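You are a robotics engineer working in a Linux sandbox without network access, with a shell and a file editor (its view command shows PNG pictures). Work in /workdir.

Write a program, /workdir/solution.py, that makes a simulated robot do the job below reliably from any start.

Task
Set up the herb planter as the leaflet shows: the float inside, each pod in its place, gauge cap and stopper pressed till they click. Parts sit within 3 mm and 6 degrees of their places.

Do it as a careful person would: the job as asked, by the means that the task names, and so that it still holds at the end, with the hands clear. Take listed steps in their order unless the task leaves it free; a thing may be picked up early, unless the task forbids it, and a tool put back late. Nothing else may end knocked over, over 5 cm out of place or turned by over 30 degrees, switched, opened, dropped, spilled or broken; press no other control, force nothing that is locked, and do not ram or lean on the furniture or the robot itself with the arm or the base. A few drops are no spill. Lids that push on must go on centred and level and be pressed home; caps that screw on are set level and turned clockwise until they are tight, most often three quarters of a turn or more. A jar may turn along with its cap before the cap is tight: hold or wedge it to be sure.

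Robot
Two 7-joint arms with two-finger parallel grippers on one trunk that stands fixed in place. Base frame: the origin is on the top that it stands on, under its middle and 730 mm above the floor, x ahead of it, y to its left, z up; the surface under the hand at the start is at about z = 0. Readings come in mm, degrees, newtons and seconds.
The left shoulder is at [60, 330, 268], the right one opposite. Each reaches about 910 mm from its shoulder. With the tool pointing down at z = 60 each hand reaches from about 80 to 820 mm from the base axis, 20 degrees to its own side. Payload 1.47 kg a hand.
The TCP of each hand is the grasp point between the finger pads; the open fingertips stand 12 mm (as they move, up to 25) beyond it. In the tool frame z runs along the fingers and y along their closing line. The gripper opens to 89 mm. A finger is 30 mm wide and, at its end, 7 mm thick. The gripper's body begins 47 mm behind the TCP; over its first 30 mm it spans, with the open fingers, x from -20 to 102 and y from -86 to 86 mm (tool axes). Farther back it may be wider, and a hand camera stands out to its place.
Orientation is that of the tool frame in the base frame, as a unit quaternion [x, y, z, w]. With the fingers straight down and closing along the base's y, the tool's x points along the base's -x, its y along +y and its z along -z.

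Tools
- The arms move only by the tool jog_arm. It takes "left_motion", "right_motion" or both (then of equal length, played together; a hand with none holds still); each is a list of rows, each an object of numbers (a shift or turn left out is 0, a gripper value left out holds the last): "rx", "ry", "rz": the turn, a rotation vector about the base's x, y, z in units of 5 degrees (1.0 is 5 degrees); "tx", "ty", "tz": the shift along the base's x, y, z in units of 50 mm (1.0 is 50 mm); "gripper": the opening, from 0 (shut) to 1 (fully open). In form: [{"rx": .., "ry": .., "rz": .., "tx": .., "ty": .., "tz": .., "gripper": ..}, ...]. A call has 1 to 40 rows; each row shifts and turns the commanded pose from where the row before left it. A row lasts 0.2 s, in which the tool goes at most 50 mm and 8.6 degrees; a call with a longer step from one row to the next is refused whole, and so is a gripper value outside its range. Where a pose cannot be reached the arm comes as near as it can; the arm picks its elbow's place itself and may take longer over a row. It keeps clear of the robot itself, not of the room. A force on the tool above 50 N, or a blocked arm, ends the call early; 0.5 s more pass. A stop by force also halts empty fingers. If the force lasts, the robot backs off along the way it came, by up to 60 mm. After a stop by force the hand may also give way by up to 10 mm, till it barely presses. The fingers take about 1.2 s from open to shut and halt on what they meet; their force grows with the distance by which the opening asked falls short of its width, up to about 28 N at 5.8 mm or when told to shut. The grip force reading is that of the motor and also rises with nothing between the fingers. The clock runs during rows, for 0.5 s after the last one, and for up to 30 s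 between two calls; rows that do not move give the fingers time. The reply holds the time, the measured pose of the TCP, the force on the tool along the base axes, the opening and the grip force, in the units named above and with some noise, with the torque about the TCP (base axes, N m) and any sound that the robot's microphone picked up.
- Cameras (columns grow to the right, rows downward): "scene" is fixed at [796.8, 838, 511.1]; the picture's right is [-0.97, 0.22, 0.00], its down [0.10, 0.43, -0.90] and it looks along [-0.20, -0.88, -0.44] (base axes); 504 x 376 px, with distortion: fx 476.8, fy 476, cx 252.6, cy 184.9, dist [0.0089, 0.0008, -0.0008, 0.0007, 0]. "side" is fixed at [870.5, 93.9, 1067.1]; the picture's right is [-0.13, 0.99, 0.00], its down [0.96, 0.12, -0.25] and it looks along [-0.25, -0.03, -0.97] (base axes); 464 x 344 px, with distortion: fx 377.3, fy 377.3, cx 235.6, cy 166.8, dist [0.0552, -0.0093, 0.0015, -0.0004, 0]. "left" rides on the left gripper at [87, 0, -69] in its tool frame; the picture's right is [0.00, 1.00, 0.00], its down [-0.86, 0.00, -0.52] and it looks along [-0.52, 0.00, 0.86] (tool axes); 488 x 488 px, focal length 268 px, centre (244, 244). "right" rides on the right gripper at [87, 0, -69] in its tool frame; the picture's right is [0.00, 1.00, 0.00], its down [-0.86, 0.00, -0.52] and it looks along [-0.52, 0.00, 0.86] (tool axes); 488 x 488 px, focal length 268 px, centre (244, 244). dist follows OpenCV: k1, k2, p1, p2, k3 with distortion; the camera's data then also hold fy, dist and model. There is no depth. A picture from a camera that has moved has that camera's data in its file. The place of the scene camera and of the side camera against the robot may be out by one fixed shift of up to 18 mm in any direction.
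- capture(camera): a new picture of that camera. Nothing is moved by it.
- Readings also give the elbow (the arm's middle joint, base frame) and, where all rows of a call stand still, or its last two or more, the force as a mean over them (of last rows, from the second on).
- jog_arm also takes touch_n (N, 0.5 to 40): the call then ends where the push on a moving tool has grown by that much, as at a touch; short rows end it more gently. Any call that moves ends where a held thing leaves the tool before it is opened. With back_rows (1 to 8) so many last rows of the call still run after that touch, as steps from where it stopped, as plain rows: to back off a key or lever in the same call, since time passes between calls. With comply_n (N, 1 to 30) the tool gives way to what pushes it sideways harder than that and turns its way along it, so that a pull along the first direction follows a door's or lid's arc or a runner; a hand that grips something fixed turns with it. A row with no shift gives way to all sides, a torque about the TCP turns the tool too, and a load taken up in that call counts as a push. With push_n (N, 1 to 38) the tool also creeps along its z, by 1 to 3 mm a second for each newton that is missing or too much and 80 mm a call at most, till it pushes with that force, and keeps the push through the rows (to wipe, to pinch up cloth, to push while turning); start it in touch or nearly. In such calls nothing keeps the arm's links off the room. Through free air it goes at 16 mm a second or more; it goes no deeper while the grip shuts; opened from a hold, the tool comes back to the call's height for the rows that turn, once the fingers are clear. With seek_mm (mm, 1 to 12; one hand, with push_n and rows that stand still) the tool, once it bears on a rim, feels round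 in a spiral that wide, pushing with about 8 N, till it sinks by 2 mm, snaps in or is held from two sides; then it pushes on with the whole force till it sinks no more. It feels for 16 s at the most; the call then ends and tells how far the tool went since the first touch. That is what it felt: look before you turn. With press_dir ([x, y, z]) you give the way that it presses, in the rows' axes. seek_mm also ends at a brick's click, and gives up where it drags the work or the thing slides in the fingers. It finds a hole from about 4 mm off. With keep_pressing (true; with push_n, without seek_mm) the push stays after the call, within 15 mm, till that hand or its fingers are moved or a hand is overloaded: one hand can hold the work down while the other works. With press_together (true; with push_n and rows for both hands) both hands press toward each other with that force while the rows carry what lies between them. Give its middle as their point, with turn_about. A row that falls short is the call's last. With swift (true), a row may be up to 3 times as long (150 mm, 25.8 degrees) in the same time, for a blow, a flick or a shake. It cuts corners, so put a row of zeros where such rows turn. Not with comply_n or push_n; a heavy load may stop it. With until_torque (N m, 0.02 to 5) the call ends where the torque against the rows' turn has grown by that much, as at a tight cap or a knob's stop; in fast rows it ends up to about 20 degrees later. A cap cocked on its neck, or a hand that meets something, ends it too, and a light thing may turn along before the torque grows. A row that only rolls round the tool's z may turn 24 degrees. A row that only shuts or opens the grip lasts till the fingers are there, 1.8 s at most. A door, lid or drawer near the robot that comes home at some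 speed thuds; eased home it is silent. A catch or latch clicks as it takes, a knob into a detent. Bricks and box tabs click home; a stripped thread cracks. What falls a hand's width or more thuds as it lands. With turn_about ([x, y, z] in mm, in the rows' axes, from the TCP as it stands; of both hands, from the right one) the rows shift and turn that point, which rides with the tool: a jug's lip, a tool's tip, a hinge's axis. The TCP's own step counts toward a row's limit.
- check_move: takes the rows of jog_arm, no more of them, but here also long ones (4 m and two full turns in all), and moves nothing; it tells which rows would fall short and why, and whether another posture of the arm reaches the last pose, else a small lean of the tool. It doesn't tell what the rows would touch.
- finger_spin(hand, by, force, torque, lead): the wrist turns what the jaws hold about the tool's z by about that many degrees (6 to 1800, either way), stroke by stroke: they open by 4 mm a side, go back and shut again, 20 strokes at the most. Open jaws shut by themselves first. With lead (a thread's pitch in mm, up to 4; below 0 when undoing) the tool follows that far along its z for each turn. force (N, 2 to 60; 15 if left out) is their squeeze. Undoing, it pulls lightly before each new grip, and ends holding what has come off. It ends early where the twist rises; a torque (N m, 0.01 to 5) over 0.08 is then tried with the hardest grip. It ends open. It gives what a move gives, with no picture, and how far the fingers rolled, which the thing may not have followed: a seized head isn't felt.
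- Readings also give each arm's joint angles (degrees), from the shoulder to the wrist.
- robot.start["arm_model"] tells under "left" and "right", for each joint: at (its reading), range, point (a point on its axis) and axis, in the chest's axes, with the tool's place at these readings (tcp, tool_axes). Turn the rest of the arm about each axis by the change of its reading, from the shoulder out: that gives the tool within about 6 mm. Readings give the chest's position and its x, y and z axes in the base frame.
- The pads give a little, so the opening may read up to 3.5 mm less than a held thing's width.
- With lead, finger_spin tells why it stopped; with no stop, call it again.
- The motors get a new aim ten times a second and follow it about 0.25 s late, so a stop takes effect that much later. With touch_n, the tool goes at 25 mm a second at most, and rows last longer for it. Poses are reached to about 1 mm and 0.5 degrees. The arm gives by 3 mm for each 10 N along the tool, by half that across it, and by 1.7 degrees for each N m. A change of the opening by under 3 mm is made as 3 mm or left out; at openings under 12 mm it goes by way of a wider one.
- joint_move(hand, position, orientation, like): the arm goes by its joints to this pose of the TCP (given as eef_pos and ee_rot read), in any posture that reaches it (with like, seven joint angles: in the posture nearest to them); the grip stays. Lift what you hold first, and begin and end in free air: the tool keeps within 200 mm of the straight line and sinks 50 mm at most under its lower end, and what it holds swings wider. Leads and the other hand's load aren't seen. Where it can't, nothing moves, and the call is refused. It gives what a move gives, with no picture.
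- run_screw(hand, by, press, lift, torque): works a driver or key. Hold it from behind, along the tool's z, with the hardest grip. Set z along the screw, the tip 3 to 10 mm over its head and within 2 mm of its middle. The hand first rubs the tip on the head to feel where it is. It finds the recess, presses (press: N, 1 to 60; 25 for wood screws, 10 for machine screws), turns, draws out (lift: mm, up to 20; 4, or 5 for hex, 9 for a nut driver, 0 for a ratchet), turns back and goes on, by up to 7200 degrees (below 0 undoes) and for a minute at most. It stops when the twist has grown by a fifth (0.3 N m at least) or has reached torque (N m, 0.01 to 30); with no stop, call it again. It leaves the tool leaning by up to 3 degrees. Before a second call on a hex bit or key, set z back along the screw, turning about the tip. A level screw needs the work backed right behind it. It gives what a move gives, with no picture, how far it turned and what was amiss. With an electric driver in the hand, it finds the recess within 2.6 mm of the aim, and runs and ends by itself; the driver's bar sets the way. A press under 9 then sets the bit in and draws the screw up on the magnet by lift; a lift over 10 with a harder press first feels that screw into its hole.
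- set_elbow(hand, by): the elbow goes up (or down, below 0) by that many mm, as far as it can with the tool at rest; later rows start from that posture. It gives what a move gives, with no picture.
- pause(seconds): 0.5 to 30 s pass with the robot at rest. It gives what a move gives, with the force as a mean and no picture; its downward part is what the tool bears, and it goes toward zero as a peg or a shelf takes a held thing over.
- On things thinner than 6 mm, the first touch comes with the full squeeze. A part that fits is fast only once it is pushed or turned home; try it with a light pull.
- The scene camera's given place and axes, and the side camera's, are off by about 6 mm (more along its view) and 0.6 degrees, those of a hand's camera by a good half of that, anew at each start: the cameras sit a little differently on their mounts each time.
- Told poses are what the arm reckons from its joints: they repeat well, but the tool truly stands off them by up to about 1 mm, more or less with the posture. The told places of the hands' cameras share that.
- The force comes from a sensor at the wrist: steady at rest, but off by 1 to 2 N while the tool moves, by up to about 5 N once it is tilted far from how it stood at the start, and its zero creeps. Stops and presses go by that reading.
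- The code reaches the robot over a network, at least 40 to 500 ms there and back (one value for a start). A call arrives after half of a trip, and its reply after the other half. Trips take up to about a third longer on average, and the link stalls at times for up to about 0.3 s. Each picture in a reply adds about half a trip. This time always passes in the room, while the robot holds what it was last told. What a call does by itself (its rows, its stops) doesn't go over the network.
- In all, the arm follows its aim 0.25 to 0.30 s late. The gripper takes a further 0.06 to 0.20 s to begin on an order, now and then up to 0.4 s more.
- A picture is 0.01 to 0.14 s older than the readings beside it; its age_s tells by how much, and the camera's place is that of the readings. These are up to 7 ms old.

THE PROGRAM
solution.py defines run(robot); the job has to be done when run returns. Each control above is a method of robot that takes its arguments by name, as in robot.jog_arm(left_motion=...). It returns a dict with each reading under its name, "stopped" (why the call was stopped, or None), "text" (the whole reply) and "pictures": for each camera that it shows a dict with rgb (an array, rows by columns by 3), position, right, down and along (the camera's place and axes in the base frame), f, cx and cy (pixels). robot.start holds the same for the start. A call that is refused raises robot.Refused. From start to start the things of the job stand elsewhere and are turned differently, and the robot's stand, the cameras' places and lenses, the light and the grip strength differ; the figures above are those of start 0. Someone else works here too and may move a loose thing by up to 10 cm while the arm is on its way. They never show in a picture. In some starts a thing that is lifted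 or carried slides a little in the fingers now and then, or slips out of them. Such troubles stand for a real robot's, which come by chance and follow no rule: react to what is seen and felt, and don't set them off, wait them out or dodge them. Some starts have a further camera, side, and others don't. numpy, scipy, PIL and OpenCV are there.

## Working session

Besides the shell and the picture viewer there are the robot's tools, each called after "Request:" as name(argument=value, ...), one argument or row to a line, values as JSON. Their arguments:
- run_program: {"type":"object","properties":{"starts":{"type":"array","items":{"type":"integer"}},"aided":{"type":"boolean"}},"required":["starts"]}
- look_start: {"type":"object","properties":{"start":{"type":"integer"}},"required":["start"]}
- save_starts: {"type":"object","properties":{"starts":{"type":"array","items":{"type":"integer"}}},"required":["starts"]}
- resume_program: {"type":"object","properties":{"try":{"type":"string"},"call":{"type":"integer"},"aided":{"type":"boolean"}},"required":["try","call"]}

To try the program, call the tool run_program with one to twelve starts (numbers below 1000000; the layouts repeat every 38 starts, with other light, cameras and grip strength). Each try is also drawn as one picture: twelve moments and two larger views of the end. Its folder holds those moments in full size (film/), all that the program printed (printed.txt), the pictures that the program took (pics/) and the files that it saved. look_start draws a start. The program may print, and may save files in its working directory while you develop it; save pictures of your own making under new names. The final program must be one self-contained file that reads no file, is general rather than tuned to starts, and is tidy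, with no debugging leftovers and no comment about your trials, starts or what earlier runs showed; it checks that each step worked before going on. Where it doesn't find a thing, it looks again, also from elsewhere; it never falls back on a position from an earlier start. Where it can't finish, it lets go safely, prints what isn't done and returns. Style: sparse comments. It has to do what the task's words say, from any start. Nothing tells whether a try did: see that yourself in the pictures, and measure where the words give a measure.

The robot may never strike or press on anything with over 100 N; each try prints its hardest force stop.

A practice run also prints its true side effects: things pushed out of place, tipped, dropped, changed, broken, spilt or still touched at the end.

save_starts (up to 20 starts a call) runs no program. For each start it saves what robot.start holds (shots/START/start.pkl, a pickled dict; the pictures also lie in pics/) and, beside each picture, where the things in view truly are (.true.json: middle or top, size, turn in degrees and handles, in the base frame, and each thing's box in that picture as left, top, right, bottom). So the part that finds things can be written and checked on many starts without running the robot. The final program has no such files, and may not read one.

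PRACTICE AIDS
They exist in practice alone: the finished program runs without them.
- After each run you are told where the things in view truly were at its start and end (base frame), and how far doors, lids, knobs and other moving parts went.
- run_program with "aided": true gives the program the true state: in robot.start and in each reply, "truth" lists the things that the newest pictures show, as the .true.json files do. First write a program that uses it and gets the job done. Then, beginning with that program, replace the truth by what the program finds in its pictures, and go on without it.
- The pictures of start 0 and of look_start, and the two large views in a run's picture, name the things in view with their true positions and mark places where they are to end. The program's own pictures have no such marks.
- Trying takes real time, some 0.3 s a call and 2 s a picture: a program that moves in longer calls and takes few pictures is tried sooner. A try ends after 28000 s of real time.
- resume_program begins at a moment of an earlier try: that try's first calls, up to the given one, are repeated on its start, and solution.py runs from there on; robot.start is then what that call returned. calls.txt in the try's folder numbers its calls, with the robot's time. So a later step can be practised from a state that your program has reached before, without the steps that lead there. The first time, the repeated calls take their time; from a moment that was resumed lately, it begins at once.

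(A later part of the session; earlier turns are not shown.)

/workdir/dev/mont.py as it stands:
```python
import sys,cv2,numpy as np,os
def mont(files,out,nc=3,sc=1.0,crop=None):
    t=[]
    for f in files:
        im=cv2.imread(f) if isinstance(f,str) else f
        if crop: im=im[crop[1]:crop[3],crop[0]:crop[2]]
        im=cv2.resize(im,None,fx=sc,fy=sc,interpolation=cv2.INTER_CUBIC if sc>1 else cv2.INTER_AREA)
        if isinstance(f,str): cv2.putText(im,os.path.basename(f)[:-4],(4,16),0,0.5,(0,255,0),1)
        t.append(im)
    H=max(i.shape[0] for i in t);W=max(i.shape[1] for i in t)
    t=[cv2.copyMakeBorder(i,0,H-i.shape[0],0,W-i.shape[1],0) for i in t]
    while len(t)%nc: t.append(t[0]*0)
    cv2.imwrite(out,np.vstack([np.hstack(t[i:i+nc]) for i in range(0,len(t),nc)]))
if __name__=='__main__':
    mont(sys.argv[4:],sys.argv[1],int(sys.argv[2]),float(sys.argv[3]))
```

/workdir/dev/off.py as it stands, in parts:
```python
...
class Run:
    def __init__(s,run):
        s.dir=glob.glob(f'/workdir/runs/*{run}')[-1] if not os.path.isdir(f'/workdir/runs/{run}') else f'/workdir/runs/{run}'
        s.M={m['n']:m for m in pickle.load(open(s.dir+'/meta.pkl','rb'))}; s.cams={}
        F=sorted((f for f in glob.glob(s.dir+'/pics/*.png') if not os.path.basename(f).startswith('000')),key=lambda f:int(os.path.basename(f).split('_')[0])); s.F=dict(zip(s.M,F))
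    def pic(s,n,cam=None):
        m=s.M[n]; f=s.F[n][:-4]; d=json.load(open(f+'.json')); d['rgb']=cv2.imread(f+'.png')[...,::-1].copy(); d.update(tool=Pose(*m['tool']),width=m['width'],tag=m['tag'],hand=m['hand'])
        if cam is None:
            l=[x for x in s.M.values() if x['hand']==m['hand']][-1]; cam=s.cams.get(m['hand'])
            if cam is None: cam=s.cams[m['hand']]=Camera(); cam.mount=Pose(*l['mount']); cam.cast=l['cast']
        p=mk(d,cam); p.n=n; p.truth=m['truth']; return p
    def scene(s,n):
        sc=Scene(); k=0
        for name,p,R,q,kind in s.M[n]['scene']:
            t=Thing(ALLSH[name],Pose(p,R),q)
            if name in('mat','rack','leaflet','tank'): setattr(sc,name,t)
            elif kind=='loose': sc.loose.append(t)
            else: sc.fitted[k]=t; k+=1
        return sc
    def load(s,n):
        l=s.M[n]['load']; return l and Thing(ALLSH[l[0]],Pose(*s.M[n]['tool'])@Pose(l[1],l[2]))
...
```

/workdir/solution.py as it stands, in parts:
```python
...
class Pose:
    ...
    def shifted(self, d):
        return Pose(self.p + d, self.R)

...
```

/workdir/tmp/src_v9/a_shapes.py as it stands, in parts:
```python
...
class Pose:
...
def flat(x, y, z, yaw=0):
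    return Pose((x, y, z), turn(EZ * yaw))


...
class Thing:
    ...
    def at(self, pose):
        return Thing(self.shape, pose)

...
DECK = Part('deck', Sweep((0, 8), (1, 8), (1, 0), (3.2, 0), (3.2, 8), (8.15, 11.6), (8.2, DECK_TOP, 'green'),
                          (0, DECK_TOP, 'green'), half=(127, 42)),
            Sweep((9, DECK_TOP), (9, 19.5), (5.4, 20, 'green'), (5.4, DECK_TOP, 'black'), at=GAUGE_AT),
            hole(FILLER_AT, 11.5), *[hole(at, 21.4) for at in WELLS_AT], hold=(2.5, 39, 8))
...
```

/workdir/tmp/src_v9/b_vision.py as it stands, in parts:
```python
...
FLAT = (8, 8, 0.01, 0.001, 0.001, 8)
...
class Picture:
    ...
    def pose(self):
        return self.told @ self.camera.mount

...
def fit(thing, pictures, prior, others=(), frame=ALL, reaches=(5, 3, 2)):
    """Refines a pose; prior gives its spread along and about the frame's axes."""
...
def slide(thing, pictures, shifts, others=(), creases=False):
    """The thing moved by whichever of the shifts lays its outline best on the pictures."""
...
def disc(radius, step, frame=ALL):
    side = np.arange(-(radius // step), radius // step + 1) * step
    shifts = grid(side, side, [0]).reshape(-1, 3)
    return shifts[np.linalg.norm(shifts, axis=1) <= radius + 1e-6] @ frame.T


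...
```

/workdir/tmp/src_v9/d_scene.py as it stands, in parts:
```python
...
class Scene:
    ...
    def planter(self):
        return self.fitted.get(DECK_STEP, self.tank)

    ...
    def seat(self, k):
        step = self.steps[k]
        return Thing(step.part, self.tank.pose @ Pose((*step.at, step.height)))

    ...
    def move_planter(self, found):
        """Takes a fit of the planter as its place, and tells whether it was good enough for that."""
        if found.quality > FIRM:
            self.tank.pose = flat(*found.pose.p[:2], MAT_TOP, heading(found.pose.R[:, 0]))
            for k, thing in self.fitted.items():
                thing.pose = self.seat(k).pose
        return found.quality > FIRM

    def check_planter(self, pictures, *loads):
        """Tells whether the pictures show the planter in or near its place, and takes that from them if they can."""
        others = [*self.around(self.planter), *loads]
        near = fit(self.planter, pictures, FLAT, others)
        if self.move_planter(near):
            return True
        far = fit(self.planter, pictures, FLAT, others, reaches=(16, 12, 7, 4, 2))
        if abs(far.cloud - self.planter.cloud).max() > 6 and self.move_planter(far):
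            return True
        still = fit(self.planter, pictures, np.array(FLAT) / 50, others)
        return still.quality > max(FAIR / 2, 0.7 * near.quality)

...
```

```bash
cd /workdir && grep -n -i "planter" runs/037_start117/trace.txt | head -40; df -h /workdir | tail -1; free -m
```

```text
2:  25     planter q0.64 d [-0.  -0.2  0. ] -0.06 err[-0.6 -0.6  0.
9:  30     planter q0.75 d [ 0.  -0.4 -0. ] 0.11 err[-0.5 -1.1 -0.
13:  45     planter q0.54 d [-1.6  1.4  0. ] -0.58 err[-0.1  7.3  0.
15:  47     planter q0.60 d [0. 0. 0.] -0.07 err[-0.1  7.4  0.
20:  63     planter q0.67 d [-1.1 -4.9 -0. ] 0.41 err[-0.2  0.5 -0.
27:  80     planter q0.49 d [-0.2 -1.3 -0. ] 0.03 err[-0.4 -0.8 -0.
29:  82     planter q0.49 d [-0.1  0.   0. ] 0.00 err[-0.4 -0.8  0.
32:  93     planter q0.68 d [ 1.1  1.3 -0. ] -0.06 err[ 0.7  0.5 -0.
39: 110     planter q0.65 d [ 0.5 -0.   0. ] 0.02 err[1.2 0.5 0.
41: 112     planter q0.67 d [0.  0.1 0. ] 0.02 err[1.2 0.5 0.
44: 125     planter q0.73 d [-0.9 -0.1 -0. ] -0.04 err[ 0.4  0.5 -0.
51: 142     planter q0.69 d [-0.3 -0.5  0. ] -0.03 err[ 0.  -0.1  0.
53: 144     planter q0.69 d [0.1 0.1 0. ] 0.00 err[0.1 0.1 0.
56: 156     planter q0.66 d [ 0.1  0.5 -0. ] 0.14 err[ 0.1  0.6 -0.
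60: 163     planter q0.69 d [ 0.6 -0.4 -0. ] -0.07 err[ 0.8  0.2 -0.
63: 167     planter q0.61 d [ 0.1 -0.1 -0. ] -0.08 err[ 0.9  0.1 -0.
66: 171     planter q0.67 d [-0.2  0.5 -0. ] 0.04 err[ 0.7  0.6 -0.
69: 176     planter q0.71 d [-0.7 -0.5 -0. ] 0.04 err[-0.   0.1 -0.
72: 180     planter q0.66 d [ 0.   0.1 -0. ] 0.02 err[ 0.   0.2 -0.
/dev/vda        252G  7.0G   75G   9% /
               total        used        free      shared  buff/cache   available
Mem:            3984         361        3558          13         322        3622
Swap:              0           0           0
```

```bash
cd /workdir && cat > tmp/n18.py <<'EOF'
exec(open('dev/off.py').read())
import copy
for run in sys.argv[1:]:
    r=Run(run); ns=list(r.M); groups=[]
    for a,b in zip(ns,ns[1:]):
        if r.M[a]['tag']==r.M[b]['tag']=='set_in' and b-a<4 and r.M[b]['load']: groups.append((a,b))
    print(run,len(groups))
    for a,b in groups:
        P=[r.pic(a),r.pic(b)]; loads=[r.load(a),r.load(b)]; sc=r.scene(b)
        if len(sc.fitted)<2: pl=sc.tank
        else: pl=sc.fitted[1]
        others=[t for t in sc.things if t is not pl]+loads
        base=fit(pl,P,FLAT,others); line='%4d %-9s q%.2f'%(a,loads[0].shape.name,base.quality)
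        for s in (0,-4,4,-7,7,-11,11):
            st=base.at(base.pose@Pose((s,0,0)))
            near=fit(st,P,FLAT,others); far=fit(st,P,FLAT,others,reaches=(16,12,7,4,2))
            e=lambda t: abs(t.cloud-base.cloud).max()
            line+=' |%d n%.2f/%.0f f%.2f/%.0f'%(s,near.quality,e(near),far.quality,e(far))
        print(line,flush=True)
EOF
time python tmp/n18.py 037_start117 034_start11
```

```text
037_start117 4
  45 thyme pod q0.60 |0 n0.60/0 f0.57/8 |-4 n0.56/8 f0.45/10 |4 n0.60/0 f0.56/8 |-7 n0.56/8 f0.51/15 |7 n0.49/3 f0.56/8 |-11 n0.56/8 f0.50/15 |11 n0.32/12 f0.56/8
  80 dome      q0.49 |0 n0.49/0 f0.49/0 |-4 n0.40/5 f0.49/0 |4 n0.49/0 f0.49/0 |-7 n0.40/5 f0.49/0 |7 n0.36/8 f0.49/0 |-11 n0.40/5 f0.49/0 |11 n0.37/8 f0.36/8
 110 dome      q0.67 |0 n0.67/0 f0.66/0 |-4 n0.67/0 f0.67/0 |4 n0.44/6 f0.67/0 |-7 n0.49/4 f0.67/0 |7 n0.43/8 f0.43/8 |-11 n0.44/8 f0.67/0 |11 n0.43/8 f0.43/8
 142 dome      q0.69 |0 n0.69/0 f0.69/0 |-4 n0.53/4 f0.69/0 |4 n0.69/0 f0.69/0 |-7 n0.44/6 f0.69/0 |7 n0.42/7 f0.69/0 |-11 n0.44/6 f0.69/0 |11 n0.42/8 f0.69/0
034_start11 13
  69 float     q0.90 |0 n0.90/0 f0.90/0 |-4 n0.66/4 f0.90/0 |4 n0.69/3 f0.90/0 |-7 n0.66/4 f0.90/0 |7 n0.69/7 f0.90/0 |-11 n0.63/13 f0.90/0 |11 n0.71/11 f0.69/5
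 100 deck      q0.92 |0 n0.92/0 f0.92/0 |-4 n0.87/4 f0.92/0 |4 n0.92/0 f0.92/0 |-7 n0.87/4 f0.92/0 |7 n0.81/7 f0.92/0 |-11 n0.84/11 f0.82/16 |11 n0.81/12 f0.92/0
 188 gauge cap q0.78 |0 n0.78/0 f0.79/0 |-4 n0.78/0 f0.79/0 |4 n0.78/0 f0.78/0 |-7 n0.79/0 f0.79/0 |7 n0.78/0 f0.79/0 |-11 n0.29/6 f0.79/0 |11 n0.53/1 f0.79/0
 271 stopper   q0.59 |0 n0.59/0 f0.59/0 |-4 n0.59/0 f0.59/0 |4 n0.59/0 f0.59/0 |-7 n0.59/0 f0.59/0 |7 n0.59/0 f0.59/0 |-11 n0.26/12 f0.59/0 |11 n0.27/7 f0.59/0
 314 net pot   q0.71 |0 n0.71/0 f0.71/0 |-4 n0.71/0 f0.71/0 |4 n0.71/0 f0.71/0 |-7 n0.72/0 f0.71/0 |7 n0.72/0 f0.71/0 |-11 n0.36/11 f0.71/0 |11 n0.39/5 f0.71/0
 393 net pot   q0.68 |0 n0.68/0 f0.69/0 |-4 n0.68/0 f0.69/0 |4 n0.68/0 f0.68/0 |-7 n0.68/0 f0.69/0 |7 n0.68/0 f0.68/0 |-11 n0.31/9 f0.69/0 |11 n0.32/6 f0.68/0
 424 net pot   q0.76 |0 n0.76/0 f0.76/0 |-4 n0.76/0 f0.76/0 |4 n0.76/0 f0.76/0 |-7 n0.76/0 f0.76/0 |7 n0.72/0 f0.76/0 |-11 n0.42/9 f0.76/0 |11 n0.37/9 f0.76/0
 454 basil pod q0.75 |0 n0.75/0 f0.75/0 |-4 n0.54/5 f0.75/0 |4 n0.75/0 f0.75/0 |-7 n0.54/5 f0.75/0 |7 n0.54/7 f0.75/0 |-11 n0.52/5 f0.75/0 |11 n0.53/7 f0.75/0
 539 mint pod  q0.73 |0 n0.73/0 f0.73/0 |-4 n0.57/6 f0.73/0 |4 n0.73/0 f0.73/0 |-7 n0.57/6 f0.57/6 |7 n0.50/7 f0.73/0 |-11 n0.57/6 f0.58/6 |11 n0.51/7 f0.73/0
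 572 thyme pod q0.75 |0 n0.75/0 f0.75/0 |-4 n0.75/0 f0.75/0 |4 n0.53/7 f0.75/0 |-7 n0.54/7 f0.75/0 |7 n0.53/7 f0.53/7 |-11 n0.54/7 f0.75/0 |11 n0.53/7 f0.53/7
 604 dome      q0.61 |0 n0.61/0 f0.60/3 |-4 n0.54/6 f0.53/6 |4 n0.49/6 f0.49/6 |-7 n0.54/6 f0.53/6 |7 n0.49/6 f0.49/6 |-11 n0.47/8 f0.53/6 |11 n0.47/7 f0.49/6
 636 dome      q0.58 |0 n0.58/0 f0.58/0 |-4 n0.46/6 f0.46/6 |4 n0.53/3 f0.58/0 |-7 n0.46/6 f0.46/6 |7 n0.43/7 f0.52/3 |-11 n0.40/7 f0.46/6 |11 n0.41/9 f0.52/3
 666 dome      q0.61 |0 n0.61/0 f0.61/0 |-4 n0.61/0 f0.61/0 |4 n0.39/7 f0.61/0 |-7 n0.44/7 f0.61/0 |7 n0.38/7 f0.61/0 |-11 n0.44/8 f0.61/0 |11 n0.36/8 f0.61/0
real	0m43.649s
user	0m43.600s
sys	0m0.088s
```

```bash
cd /workdir && ls runs/*/meta.pkl | sed 's/runs\///; s/\/meta.pkl//' | tr '\n' ' '; cat > tmp/n19.py <<'EOF'
exec(open('dev/off.py').read())
rng=np.random.default_rng(0); out=[]
for run in sys.argv[1:]:
    r=Run(run); ns=list(r.M); groups=[]
    for a,b in zip(ns,ns[1:]):
        A,B=r.M[a],r.M[b]
        if A['tag']==B['tag']=='set_in' and b-a<4 and B['load'] and A['load']: groups+=[(a,),(a,b)]
        if A['tag']==B['tag']=='confirm' and b-a<5: groups.append((a,b))
        if A['tag']=='press': groups.append((a,))
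    for g in groups:
        try: P=[r.pic(n) for n in g]
        except KeyError: continue
        loads=[r.load(n) for n in g if r.M[n]['load']]; sc=r.scene(g[-1]); tag=r.M[g[0]]['tag']
        pl=sc.fitted[1] if len(sc.fitted)>1 and sc.fitted[1].shape is DECK else sc.tank
        if tag=='confirm':
            if len(sc.fitted)==1 or len(sc.fitted)>12: continue
            loads=[sc.seat(len(sc.fitted))]
        others=[t for t in sc.things if t is not pl]+loads
        base=fit(pl,P,FLAT,others); e=lambda t: abs(t.cloud-base.cloud).max()
        row=[run,g,tag,base.quality]
        for s in (0,rng.choice([-1,1])*rng.uniform(4,22)):
            st=pl.at(pl.pose@Pose((s,rng.normal()*(s!=0),0)))
            near=fit(st,P,FLAT,others) if s else base
            far=fit(st,P,FLAT,others,reaches=(16,12,7,4,2)); sl=fit(slide(st,P,disc(24,1.5),others),P,FLAT,others)
            row.append((s,near.quality,e(near),far.quality,e(far),sl.quality,e(sl)))
        out.append(row)
    pickle.dump(out,open('tmp/n19_%s.pkl'%sys.argv[1],'wb'))
EOF

```

```text
013_start18 013_start5 016_start18 018_start114 018_start115 018_start116 018_start119 018_start121 018_start122 018_start130 018_start150 019_start114 020_start101 020_start102 020_start103 020_start104 020_start105 020_start106 021_start107 022_start107 022_start108 022_start109 022_start110 022_start111 022_start112 023_start117 023_start168 029_start613 031_start613 032_start101 032_start108 032_start116 032_start613 033_start613 034_start11 034_start616 035_start103 035_start105 035_start109 035_start112 035_start117 035_start122 036_start103 037_start117 
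```

```bash
cd /workdir && (OMP_NUM_THREADS=1 timeout 560 python tmp/n19.py 034_start11 034_start616 032_start101 032_start108 032_start116 023_start117 023_start168 > tmp/a.log 2>&1 &) ; OMP_NUM_THREADS=1 timeout 560 python tmp/n19.py 035_start105 035_start109 035_start112 022_start107 022_start110 022_start111 018_start115 2>&1 | tail -5; sleep 10; cat tmp/a.log | tail -5
cat > tmp/n20.py <<'EOF'
import pickle,glob,numpy as np
R=sum([pickle.load(open(f,'rb')) for f in glob.glob('tmp/n19_*.pkl')],[]); print(len(R))
Z=np.array([r[4] for r in R]); S=np.array([r[5] for r in R])
print('unshifted: slide differs >2mm:',(Z[:,6]>2).sum())
for r in R:
    z=r[4]
    if z[6]>2 and z[5]>z[1]-0.02 or z[4]>2 and z[3]>z[1]-0.02: print(r[:3],np.round(z,2))
for m in (None,0.03,0.05,0.08,0.1):
    if m is None: q,e=np.where(S[:,1]>.45,S[:,1],S[:,3]),np.where(S[:,1]>.45,S[:,2],S[:,4])
    else: sw=S[:,5]>S[:,1]+m; q,e=np.where(sw,S[:,5],S[:,1]),np.where(sw,S[:,6],S[:,2])
    print(m,'right',((q>.45)&(e<2)).sum(),'wrong',((q>.45)&(e>=2)).sum(),'none',(q<=.45).sum())
EOF
python tmp/n20.py
```

```text
545
unshifted: slide differs >2mm: 4
['034_start11', (604, 606), 'set_in'] [0.   0.61 0.   0.6  2.65 0.61 0.  ]
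['022_start110', (68,), 'set_in'] [0.   0.66 0.   0.66 0.   0.73 4.46]
['022_start110', (68, 70), 'set_in'] [0.   0.67 0.   0.74 4.26 0.74 4.26]
None right 203 wrong 210 none 132
0.03 right 453 wrong 68 none 24
0.05 right 452 wrong 69 none 24
0.08 right 451 wrong 68 none 26
0.1 right 443 wrong 71 none 31
```

```bash
cd /workdir && sed -n 1,30p runs/022_start110/trace.txt | cut -c1-160 | grep -n -i -E "planter|tank|step|SETBACK|DROP" ; python - <<'EOF'
import pickle,glob,numpy as np
R=sum([pickle.load(open(f,'rb')) for f in glob.glob('tmp/n19_*.pkl')],[])
from collections import Counter
C=Counter()
for r in R:
    s=r[5]; sw=s[5]>s[1]+.05; q,e=(s[5],s[6]) if sw else (s[1],s[2])
    if q>.45 and e>=2: C[r[2],len(r[1])]+=1; print(r[0][4:],r[1],r[2],'%.2f'%r[3],np.round(s,2)) if sum(C.values())%4==0 else 0
print(C)
EOF
```

```text
1:  51     planter q0.89 d [-0.2  0.3 -0. ] -0.05 err[ 0.1 -0.  -0.
5:       tank@[445.1  25.   38. ] t0 q0.42 err[ 0.1 -0.   0. ] 
19:  51 == step 0 float t=74 real 242 cpu 77
23:  68     planter q0.60 d [ 0.1 -0.3  0. ] 0.01 err[ 0.3 -0.4  0.
25:  70     planter q0.62 d [-0.1  0.1  0. ] -0.00 err[ 0.2 -0.3  0.
28:  81     planter q0.74 d [-0.3  0.6 -0. ] -0.04 err[-0.1  0.3 -0.
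start11 (604,) set_in 0.62 [17.18  0.35 16.58  0.34 22.32  0.5   6.2 ]
start616 (473, 475) set_in 0.76 [10.52  0.46  6.89  0.76  0.    0.46  6.75]
start616 (569, 571) set_in 0.59 [-6.21  0.48  5.81  0.48  6.04  0.48  5.75]
start117 (640, 642) set_in 0.56 [-17.92   0.33  16.41   0.45   6.84   0.45   6.83]
start168 (529,) set_in 0.76 [10.4   0.5   5.96  0.76  0.03  0.51  5.88]
start105 (809,) set_in 0.79 [-21.08   0.27  22.36   0.46   6.5    0.46   6.46]
start105 (929, 931) set_in 0.76 [18.43  0.31 18.49  0.52  6.39  0.51  6.46]
start109 (1050, 1052) confirm 0.72 [-19.33   0.39  19.86   0.39  19.81   0.5    6.14]
start109 (1190, 1192) set_in 0.61 [18.83  0.34 22.08  0.47  7.03  0.49  5.38]
start112 (761,) set_in 0.69 [-14.36   0.33  12.91   0.46   6.21   0.46   6.19]
start112 (825,) set_in 0.58 [-17.92   0.33  16.76   0.47   5.54   0.48   5.55]
start110 (68,) set_in 0.66 [-1.411e+01  4.900e-01  1.247e+01  6.600e-01  1.000e-02  7.300e-01
  4.470e+00]
start110 (518, 520) set_in 0.73 [-15.84   0.34  13.9    0.73   0.02   0.46   6.88]
start110 (694, 696) set_in 0.55 [-7.82  0.47  6.1   0.47  6.1   0.47  6.1 ]
start111 (846,) set_in 0.61 [12.86  0.46  7.49  0.47  6.69  0.43  5.69]
start115 (366,) set_in 0.66 [18.72  0.37 17.67  0.5   6.83  0.5   5.62]
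start115 (434, 436) set_in 0.73 [14.91  0.33 12.78  0.51  5.87  0.51  5.86]
Counter({('set_in', 2): 32, ('set_in', 1): 27, ('confirm', 2): 10})
```

```bash
cd /workdir && rm tmp/n19_*.pkl; python - <<'EOF'
s=open('tmp/n19.py').read()
a=s.index("        for s in (0,"); b=s.index("        out.append(row)")
s=s[:a]+'''        riders=[t for t in (sc.tank,*sc.fitted.values()) if t is not pl]+(loads if tag=='confirm' else [])
        rest=[t for t in others if t not in riders]
        def around(t):
            ch=t.pose@pl.pose.inverse
            return rest+[x.at(ch@x.pose) for x in riders]
        for s in (0,rng.choice([-1,1])*rng.uniform(4,22)):
            st=pl.at(pl.pose@flat(s,rng.normal()*(s!=0),0,rng.normal()*.5*(s!=0))); o=around(st)
            near=fit(st,P,FLAT,o) if s else base
            far=fit(st,P,FLAT,o,reaches=(16,12,7,4,2)); sl=slide(st,P,disc(24,1.5),o); sl=fit(sl,P,FLAT,around(sl))
            row.append((s,near.quality,e(near),far.quality,e(far),sl.quality,e(sl)))
'''+s[b:]
open('tmp/n19.py','w').write(s)
EOF
(OMP_NUM_THREADS=1 timeout 560 python tmp/n19.py 034_start11 034_start616 032_start101 032_start108 032_start116 023_start117 023_start168 > tmp/a.log 2>&1 &) ; OMP_NUM_THREADS=1 timeout 560 python tmp/n19.py 035_start105 035_start109 035_start112 022_start107 022_start110 022_start111 018_start115 2>&1 | tail -5; sleep 10; cat tmp/a.log | tail -5; python tmp/n20.py
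```

```text
545
unshifted: slide differs >2mm: 4
['034_start11', (604, 606), 'set_in'] [0.   0.61 0.   0.6  2.65 0.61 0.  ]
['035_start112', (793,), 'set_in'] [ 0.    0.64  0.    0.64  0.02  0.63 12.93]
['022_start110', (68,), 'set_in'] [0.   0.66 0.   0.66 0.   0.73 4.46]
['022_start110', (68, 70), 'set_in'] [0.   0.67 0.   0.74 4.26 0.74 4.26]
['022_start110', (694, 696), 'set_in'] [0.   0.55 0.   0.52 3.01 0.56 2.09]
None right 178 wrong 255 none 112
0.03 right 534 wrong 10 none 1
0.05 right 530 wrong 14 none 1
0.08 right 521 wrong 22 none 2
0.1 right 511 wrong 28 none 6
```

```bash
cd /workdir && python - <<'EOF'
p='src/d_scene.py'; s=open(p).read()
old=s[s.index("        others = [*self.around(self.planter), *loads]\n"):s.index("        still = fit(self.planter")]
new='''        others, borne = [*self.around(self.planter), *loads], (self.tank, *self.fitted.values())
        near = fit(self.planter, pictures, FLAT, others)
        rough = slide(self.planter, pictures, disc(24, 1.5), others)
        shift = rough.pose.p - self.planter.pose.p
        far = fit(rough, pictures, FLAT, [t.at(t.pose.shifted(shift)) if t in borne else t for t in others])
        if self.move_planter(far if far.quality > near.quality + 0.1 else near):
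            return True
'''
open(p,'w').write(s.replace(old,new))
EOF
./build.sh && cp -r src tmp/src_v10
awk 'length>120' solution.py | wc -l; python -m pyflakes solution.py 2>&1 | head; python - <<'EOF'
import ast,re
s=open('/workdir/solution.py').read(); t=ast.parse(s)
names=[n.name for n in ast.walk(t) if isinstance(n,(ast.FunctionDef,ast.ClassDef))]+[x.id for n in t.body if isinstance(n,ast.Assign) for tg in n.targets for x in ast.walk(tg) if isinstance(x,ast.Name)]
print([n for n in set(names) if len(re.findall(r'\b'+n+r'\b',s))<2])
print(re.findall(r'open\(|pickle|truth|/workdir',s))
EOF
sed -n 308,345p solution.py
```

```text
1788 solution.py
0
python3.13: No module named pyflakes
['__matmul__']
[]
            *[Step(POT, at, 22, 42, 12) for at in WELLS_AT],
            *[Step(part, at, 26, 51, 12) for part, at in zip(pods, WELLS_AT)],
            *[Step(DOME, at, 67, 37, 5) for at in WELLS_AT]]


# ---------------------------------------------------------------- the robot's shape

# The columns under the shoulders, with the berth that the robot gives them.
COLUMNS = Thing(Shape('columns', *[Sweep((0, 0), (76, 0), (76, 260), (0, 260), at=(60, y))
                                   for y in (330, -330)]), Pose())


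def fingertip(width):
    """How far the fingertips stand beyond the TCP at this opening."""
    return float(np.interp(width, (0, 20, 40, 60, 75, 89), (23.7, 24.2, 23.2, 20.3, 16.6, 11.6)))


@functools.lru_cache(maxsize=256)
def gripper_boxes(width):
    """Low and high corners, in the tool frame, of boxes that make up the hand; the fingers come first."""
    tip, w = fingertip(width), width / 2
    link = np.interp(width, (0, 30, 60, 89), (51, 64, 75, 85))
    one_side = [((-15, w, tip - 8), (15, w + 7, tip)), ((-15, w, tip - 40), (15, w + 13, tip - 8)),
                ((-14, w, tip - 54), (14, w + 19, tip - 38)), ((-9, w, tip - 66), (9, (w + 19 + link) / 2, tip - 50)),
                ((-9, w, -82), (9, link, tip - 60))]
    boxes = []
    for (x0, y0, z0), (x1, y1, z1) in one_side:
        boxes += [((x0, y0, z0), (x1, y1, z1)), ((x0, -y1, z0), (x1, -y0, z1))]
    boxes += [((-27, -50, -85), (27, 50, -47)), ((-36, -50, -150), (36, 50, -85)), ((-58, -18, -121), (-30, 18, -84)),
              ((36, -14, -125), (80, 14, -88)), ((76, -16, -102), (103, 16, -65)), ((-44, -52, -200), (44, 52, -150))]
    return np.array(boxes, float)


# ---------------------------------------------------------------- pictures

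HUES = {'green': (-130, 22, 0.22), 'yellow': (-85, 14, 0.45), 'orange': (-46, 12, 0.55), 'red': (-5, 16, 0.45),
        'purple': (52, 25, 0.25), 'blue': (150, 25, 0.18)}
MAT_CHROMA = np.array([0.155, -0.16])
```

Request:
run_program(
  starts=[633,634,635,636,638,639],
)

```text
start 633: the program ran to its end; ended at 973 s after 568 calls; force stops 0; side effects: none; picture: runs/038_start633/film.png
truly, at the start (base frame, mm): level float middle [680.0, 113.0, 48.0], turned -43.0 degrees; green planter deck middle [672.0, -346.0, 18.0], turned 90.0 degrees; black net pot middle [495.0, -455.0, 36.0], turned 90.0 degrees; purple basil pod middle [711.0, 246.0, 47.0], turned 77.0 degrees; clear dome middle [625.0, 130.0, 34.0], turned 90.0 degrees; black net pot middle [469.0, -361.0, 36.0], turned 21.0 degrees; yellow mint pod middle [474.0, 334.0, 47.0], turned 19.0 degrees; clear dome middle [603.0, 26.0, 34.0], turned 21.0 degrees; black net pot middle [513.0, -273.0, 36.0], turned -145.0 degrees; orange thyme pod middle [538.0, 126.0, 47.0], turned -88.0 degrees; clear dome middle [692.0, 321.0, 34.0], turned 9.0 degrees; gauge cap middle [708.0, -130.0, 21.0], turned -10.0 degrees; blue filler stopper middle [720.0, -74.0, 19.0], turned 147.0 degrees; herb planter leaflet middle [268.0, -159.0, 133.0], turned 89.0 degrees; white planter tank middle [495.0, -75.0, 38.0], turned 90.0 degrees; brown potting mat middle [585.0, -75.0, 12.0], turned 90.0 degrees
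truly, at the end (base frame, mm): level float middle [474.0, -183.0, 53.0], turned -74.0 degrees; green planter deck middle [496.0, -75.0, 70.0], turned 90.0 degrees; black net pot middle [496.0, -127.0, 58.0], turned 160.0 degrees; purple basil pod middle [495.0, -127.0, 73.0], turned 68.0 degrees; clear dome middle [496.0, 12.0, 101.0], turned 80.0 degrees; black net pot middle [497.0, 12.0, 58.0], turned 31.0 degrees; yellow mint pod middle [496.0, -58.0, 73.0], turned 9.0 degrees; clear dome middle [496.0, -57.0, 101.0], turned 51.0 degrees; black net pot middle [496.0, -57.0, 58.0], turned -136.0 degrees; orange thyme pod middle [496.0, 13.0, 73.0], turned -78.0 degrees; clear dome middle [496.0, -127.0, 101.0], turned 2.0 degrees; gauge cap middle [474.0, -183.0, 89.0], turned 61.0 degrees; blue filler stopper middle [516.0, -183.0, 77.0], turned 137.0 degrees; herb planter leaflet middle [268.0, -159.0, 133.0], turned 89.0 degrees
The planter is set up.

start 634: the program ran to its end; ended at 1056 s after 554 calls; force stops 0; side effects: none; picture: runs/038_start634/film.png
truly, at the start (base frame, mm): level float middle [663.0, 19.0, 48.0], turned 105.0 degrees; green planter deck middle [645.0, -290.0, 18.0], turned 90.0 degrees; black net pot middle [536.0, -438.0, 36.0], turned -168.0 degrees; purple basil pod middle [556.0, 287.0, 47.0], turned 49.0 degrees; clear dome middle [593.0, 23.0, 34.0], turned 4.0 degrees; black net pot middle [488.0, -355.0, 36.0], turned 173.0 degrees; yellow mint pod middle [429.0, 330.0, 47.0], turned -1.0 degrees; clear dome middle [625.0, 265.0, 34.0], turned 90.0 degrees; black net pot middle [637.0, -98.0, 36.0], turned 108.0 degrees; orange thyme pod middle [600.0, 209.0, 47.0], turned 3.0 degrees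; clear dome middle [666.0, 407.0, 31.0], turned 134.0 degrees; gauge cap middle [651.0, -33.0, 21.0], turned 94.0 degrees; blue filler stopper middle [713.0, 167.0, 19.0], turned -167.0 degrees; herb planter leaflet middle [222.0, -86.0, 133.0], turned 88.0 degrees; white planter tank middle [495.0, -25.0, 38.0], turned 90.0 degrees; brown potting mat middle [585.0, -25.0, 12.0], turned 90.0 degrees
truly, at the end (base frame, mm): level float middle [473.0, -133.0, 53.0], turned 39.0 degrees; green planter deck middle [496.0, -24.0, 70.0], turned 90.0 degrees; black net pot middle [497.0, -6.0, 58.0], turned -159.0 degrees; purple basil pod middle [495.0, -76.0, 73.0], turned 42.0 degrees; clear dome middle [497.0, -6.0, 101.0], turned -27.0 degrees; black net pot middle [496.0, 65.0, 58.0], turned -177.0 degrees; yellow mint pod middle [497.0, -6.0, 73.0], turned -10.0 degrees; clear dome middle [494.0, -76.0, 101.0], turned 91.0 degrees; black net pot middle [495.0, -77.0, 58.0], turned 120.0 degrees; orange thyme pod middle [496.0, 64.0, 73.0], turned -8.0 degrees; clear dome middle [496.0, 65.0, 101.0], turned 105.0 degrees; gauge cap middle [474.0, -132.0, 89.0], turned 96.0 degrees; blue filler stopper middle [516.0, -132.0, 77.0], turned -178.0 degrees
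The planter is set up.

start 635: the program ran to its end; ended at 993 s after 544 calls; force stops 0; side effects: none; picture: runs/038_start635/film.png
truly, at the start (base frame, mm): level float middle [729.0, -57.0, 48.0], turned -140.0 degrees; green planter deck middle [645.0, -190.0, 18.0], turned 90.0 degrees; black net pot middle [501.0, -327.0, 36.0], turned -120.0 degrees; purple basil pod middle [692.0, 354.0, 47.0], turned 171.0 degrees; clear dome middle [631.0, 183.0, 34.0], turned -100.0 degrees; black net pot middle [468.0, -210.0, 36.0], turned -27.0 degrees; yellow mint pod middle [348.0, 338.0, 39.0], turned -175.0 degrees; clear dome middle [617.0, 353.0, 34.0], turned -77.0 degrees; black net pot middle [464.0, -132.0, 36.0], turned 3.0 degrees; orange thyme pod middle [476.0, 263.0, 47.0], turned -44.0 degrees; clear dome middle [657.0, 444.0, 34.0], turned 101.0 degrees; gauge cap middle [738.0, -126.0, 21.0], turned -86.0 degrees; blue filler stopper middle [681.0, 297.0, 19.0], turned -109.0 degrees; white planter tank middle [495.0, 75.0, 38.0], turned 90.0 degrees; herb planter leaflet middle [241.0, -2.0, 133.0], turned 78.0 degrees; brown potting mat middle [585.0, 75.0, 12.0], turned 90.0 degrees
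truly, at the end (base frame, mm): level float middle [473.0, -32.0, 53.0], turned 170.0 degrees; green planter deck middle [496.0, 76.0, 70.0], turned 90.0 degrees; black net pot middle [497.0, 93.0, 58.0], turned -110.0 degrees; purple basil pod middle [497.0, 24.0, 73.0], turned 101.0 degrees; clear dome middle [496.0, 165.0, 101.0], turned -110.0 degrees; black net pot middle [496.0, 164.0, 58.0], turned -17.0 degrees; yellow mint pod middle [497.0, 92.0, 73.0], turned 175.0 degrees; clear dome middle [497.0, 94.0, 101.0], turned -87.0 degrees; black net pot middle [497.0, 24.0, 58.0], turned 14.0 degrees; orange thyme pod middle [496.0, 164.0, 73.0], turned -34.0 degrees; clear dome middle [496.0, 24.0, 101.0], turned 31.0 degrees; gauge cap middle [474.0, -32.0, 89.0], turned 81.0 degrees; blue filler stopper middle [516.0, -32.0, 77.0], turned -177.0 degrees; pizza box lid flap middle [350.0, 390.0, -130.0], turned to 0.0 degrees (shut 90.0, open 0.0)
truly, parts that move: pizza box lid flap turns from 90 (shut) to 0 (open) degrees: 0 at the start, 0 to 0 on the way, 0 at the end
The planter is set up.

start 636: the program ran to its end; ended at 1391 s after 646 calls; force stops 0; side effects: none; picture: runs/038_start636/film.png
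truly, at the start (base frame, mm): level float middle [721.0, 3.0, 48.0], turned -46.0 degrees; green planter deck middle [645.0, -190.0, 18.0], turned 90.0 degrees; black net pot middle [517.0, -305.0, 36.0], turned -126.0 degrees; purple basil pod middle [560.0, 394.0, 47.0], turned 39.0 degrees; clear dome middle [591.0, 152.0, 34.0], turned -9.0 degrees; black net pot middle [495.0, -217.0, 36.0], turned 90.0 degrees; yellow mint pod middle [508.0, 482.0, 47.0], turned -15.0 degrees; clear dome middle [640.0, 251.0, 34.0], turned -62.0 degrees; black net pot middle [546.0, -122.0, 36.0], turned -110.0 degrees; orange thyme pod middle [586.0, 80.0, 47.0], turned 129.0 degrees; clear dome middle [702.0, 476.0, 34.0], turned 39.0 degrees; gauge cap middle [725.0, 203.0, 21.0], turned -122.0 degrees; blue filler stopper middle [719.0, 74.0, 19.0], turned 43.0 degrees; herb planter leaflet middle [230.0, -23.0, 133.0], turned 75.0 degrees; white planter tank middle [495.0, 75.0, 38.0], turned 90.0 degrees; brown potting mat middle [585.0, 75.0, 12.0], turned 90.0 degrees
truly, at the end (base frame, mm): level float middle [474.0, -33.0, 53.0], turned -136.0 degrees; green planter deck middle [496.0, 76.0, 70.0], turned 90.0 degrees; black net pot middle [497.0, 164.0, 58.0], turned -117.0 degrees; purple basil pod middle [497.0, 24.0, 73.0], turned -34.0 degrees; clear dome middle [497.0, 24.0, 101.0], turned -85.0 degrees; black net pot middle [496.0, 24.0, 58.0], turned 100.0 degrees; yellow mint pod middle [496.0, 93.0, 73.0], turned -25.0 degrees; clear dome middle [496.0, 94.0, 101.0], turned -71.0 degrees; black net pot middle [496.0, 94.0, 58.0], turned -101.0 degrees; orange thyme pod middle [496.0, 164.0, 73.0], turned 119.0 degrees; clear dome middle [497.0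, 164.0, 101.0], turned 29.0 degrees; gauge cap middle [474.0, -32.0, 89.0], turned 83.0 degrees; blue filler stopper middle [516.0, -32.0, 77.0], turned 65.0 degrees
Trying again: the right arm stopped: stopped in row 4 (right hand): the held thing left the tool; the commanded pose is now the measured one
Trying again: the left arm stopped: stopped in row 4 (left hand): the held thing left the tool; the commanded pose is now the measured one
The planter is set up.

start 638: the program ran to its end; ended at 969 s after 568 calls; force stops 0; side effects: none; picture: runs/038_start638/film.png
truly, at the start (base frame, mm): level float middle [737.0, -59.0, 48.0], turned -79.0 degrees; green planter deck middle [645.0, -190.0, 18.0], turned 90.0 degrees; black net pot middle [495.0, -305.0, 36.0], turned 90.0 degrees; purple basil pod middle [547.0, 408.0, 47.0], turned 113.0 degrees; clear dome middle [616.0, 330.0, 34.0], turned -110.0 degrees; black net pot middle [506.0, -225.0, 36.0], turned 174.0 degrees; yellow mint pod middle [391.0, 449.0, 39.0], turned -169.0 degrees; clear dome middle [647.0, 166.0, 34.0], turned 147.0 degrees; black net pot middle [622.0, 87.0, 36.0], turned 174.0 degrees; orange thyme pod middle [480.0, 310.0, 47.0], turned 90.0 degrees; clear dome middle [612.0, 438.0, 34.0], turned -9.0 degrees; gauge cap middle [733.0, 325.0, 21.0], turned 159.0 degrees; blue filler stopper middle [731.0, -105.0, 19.0], turned 5.0 degrees; herb planter leaflet middle [245.0, -53.0, 133.0], turned 81.0 degrees; white planter tank middle [495.0, 75.0, 38.0], turned 90.0 degrees; brown potting mat middle [585.0, 75.0, 12.0], turned 90.0 degrees
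truly, at the end (base frame, mm): level float middle [473.0, -32.0, 53.0], turned -129.0 degrees; green planter deck middle [495.0, 76.0, 70.0], turned 90.0 degrees; black net pot middle [495.0, 94.0, 58.0], turned 99.0 degrees; purple basil pod middle [494.0, 23.0, 73.0], turned 43.0 degrees; clear dome middle [495.0, 94.0, 101.0], turned -121.0 degrees; black net pot middle [496.0, 164.0, 58.0], turned -176.0 degrees; yellow mint pod middle [495.0, 94.0, 73.0], turned -180.0 degrees; clear dome middle [494.0, 24.0, 101.0], turned 137.0 degrees; black net pot middle [495.0, 24.0, 58.0], turned 164.0 degrees; orange thyme pod middle [496.0, 163.0, 73.0], turned 81.0 degrees; clear dome middle [496.0, 164.0, 101.0], turned -19.0 degrees; gauge cap middle [473.0, -32.0, 89.0], turned 77.0 degrees; blue filler stopper middle [515.0, -33.0, 77.0], turned -6.0 degrees
The planter is set up.

start 639: the program ran to its end; ended at 1077 s after 564 calls; force stops 0; side effects: none; picture: runs/038_start639/film.png
truly, at the start (base frame, mm): level float middle [730.0, -211.0, 48.0], turned -148.0 degrees; green planter deck middle [645.0, -290.0, 18.0], turned 90.0 degrees; black net pot middle [525.0, -406.0, 36.0], turned 73.0 degrees; purple basil pod middle [719.0, 103.0, 47.0], turned -136.0 degrees; clear dome middle [605.0, 167.0, 34.0], turned 42.0 degrees; black net pot middle [504.0, -317.0, 36.0], turned -99.0 degrees; yellow mint pod middle [289.0, 362.0, 39.0], turned 49.0 degrees; clear dome middle [601.0, 257.0, 34.0], turned -177.0 degrees; black net pot middle [619.0, -95.0, 36.0], turned -75.0 degrees; orange thyme pod middle [520.0, 261.0, 47.0], turned 22.0 degrees; clear dome middle [674.0, 409.0, 31.0], turned -104.0 degrees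; gauge cap middle [706.0, 194.0, 21.0], turned 172.0 degrees; blue filler stopper middle [728.0, 289.0, 19.0], turned -65.0 degrees; herb planter leaflet middle [246.0, -119.0, 133.0], turned 92.0 degrees; white planter tank middle [495.0, -25.0, 38.0], turned 90.0 degrees; brown potting mat middle [585.0, -25.0, 12.0], turned 90.0 degrees
truly, at the end (base frame, mm): level float middle [474.0, -133.0, 53.0], turned -137.0 degrees; green planter deck middle [495.0, -25.0, 70.0], turned 90.0 degrees; black net pot middle [495.0, -8.0, 58.0], turned 84.0 degrees; purple basil pod middle [495.0, -77.0, 73.0], turned -166.0 degrees; clear dome middle [495.0, -8.0, 101.0], turned 32.0 degrees; black net pot middle [494.0, 62.0, 58.0], turned -87.0 degrees; yellow mint pod middle [495.0, -9.0, 73.0], turned 39.0 degrees; clear dome middle [495.0, -78.0, 101.0], turned 173.0 degrees; black net pot middle [496.0, -78.0, 58.0], turned -65.0 degrees; orange thyme pod middle [493.0, 62.0, 73.0], turned 14.0 degrees; clear dome middle [493.0, 62.0, 101.0], turned -113.0 degrees; gauge cap middle [474.0, -133.0, 89.0], turned 10.0 degrees; blue filler stopper middle [516.0, -133.0, 77.0], turned -74.0 degrees; herb planter leaflet middle [246.0, -119.0, 133.0], turned 92.0 degrees
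The planter is set up.
```

```bash
cd /workdir; cat dev/endpos.py; ls runs/038_start636 runs/038_start636/film
```

```text
import sys,glob,pickle,numpy as np,collections
S=collections.defaultdict(list)
for d in sorted(sum((glob.glob(f'/workdir/runs/{r}_start*') for r in sys.argv[1:]),[])):
    if 'set up' not in open(d+'/printed.txt').read(): continue
    M=pickle.load(open(d+'/meta.pkl','rb')); T=max((m['truth'] for m in M[-10:] if m['truth']),key=len); T=[m['truth'] for m in M[-10:] if m['truth'] and len([x for x in m['truth'] if x['centre'][2]>45])>=13][-1:] or [T]; T=T[0]
    dk=[x for x in T if 'deck' in x['name']][0]; c=np.array(dk['centre'][:2])
    for x in T:
        for k,seats in (('pot',[(0,-52),(0,18),(0,88)]),('pod',[(0,-52),(0,18),(0,88)]),('dome',[(0,-52),(0,18),(0,88)]),('gauge',[(-22,-108)]),('stopper',[(20,-108)]),('float',[(-22,-108)])):
            if k in x['name'] and 'mat' not in x['name']:
                o=min((np.array(x['centre'][:2])-c-s for s in seats),key=np.linalg.norm); S[k].append((np.linalg.norm(o),x['tilt'],*o))
                if np.linalg.norm(o)>2.3 or x['tilt']>3: print(d[-12:],x['name'],o,x['tilt'])
for k,v in S.items(): v=np.array(v); print(k,len(v),'off',np.percentile(v[:,0],[50,90,100]).round(1),'tilt',np.percentile(v[:,1],[50,90,100]),'mean',v[:,2:].mean(0).round(1))
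runs/038_start636:
calls.txt
film
film.png
pics
printed.txt
solution.py

runs/038_start636/film:
00_0s.png
01_34s.png
02_81s.png
03_161s.png
04_229s.png
05_326s.png
06_458s.png
07_634s.png
08_872s.png
09_1021s.png
10_1196s.png
11_1391s.png
```

View /workdir/runs/038_start636/film.png

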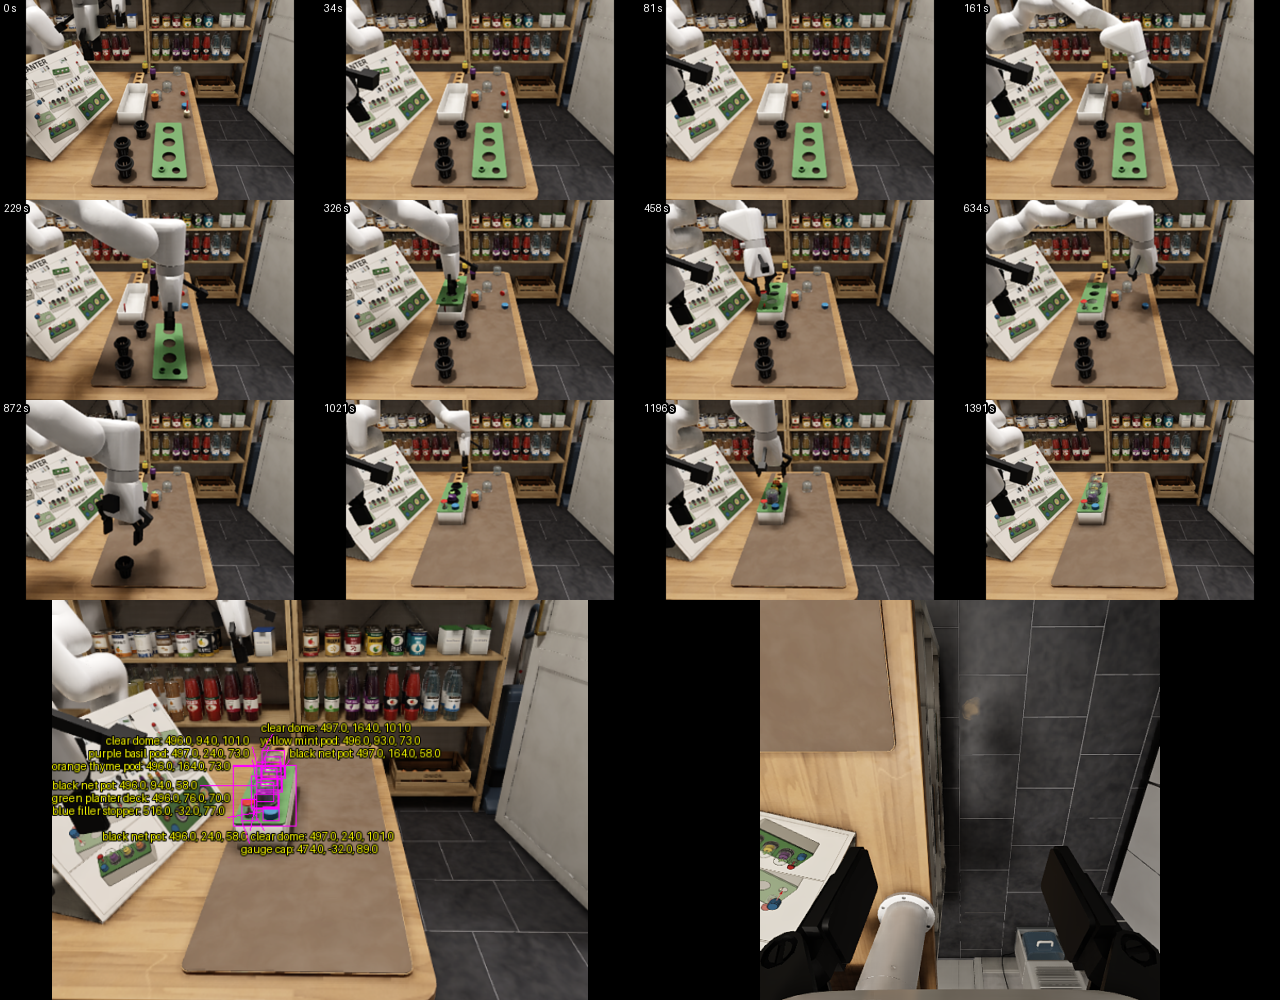

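```bash
cd /workdir && grep -n -i -B6 -A1 "left the tool" runs/038_start636/calls.txt | cut -c1-200 | head -30; cmp solution.py runs/038_start636/solution.py && echo same
```

```text
same
```

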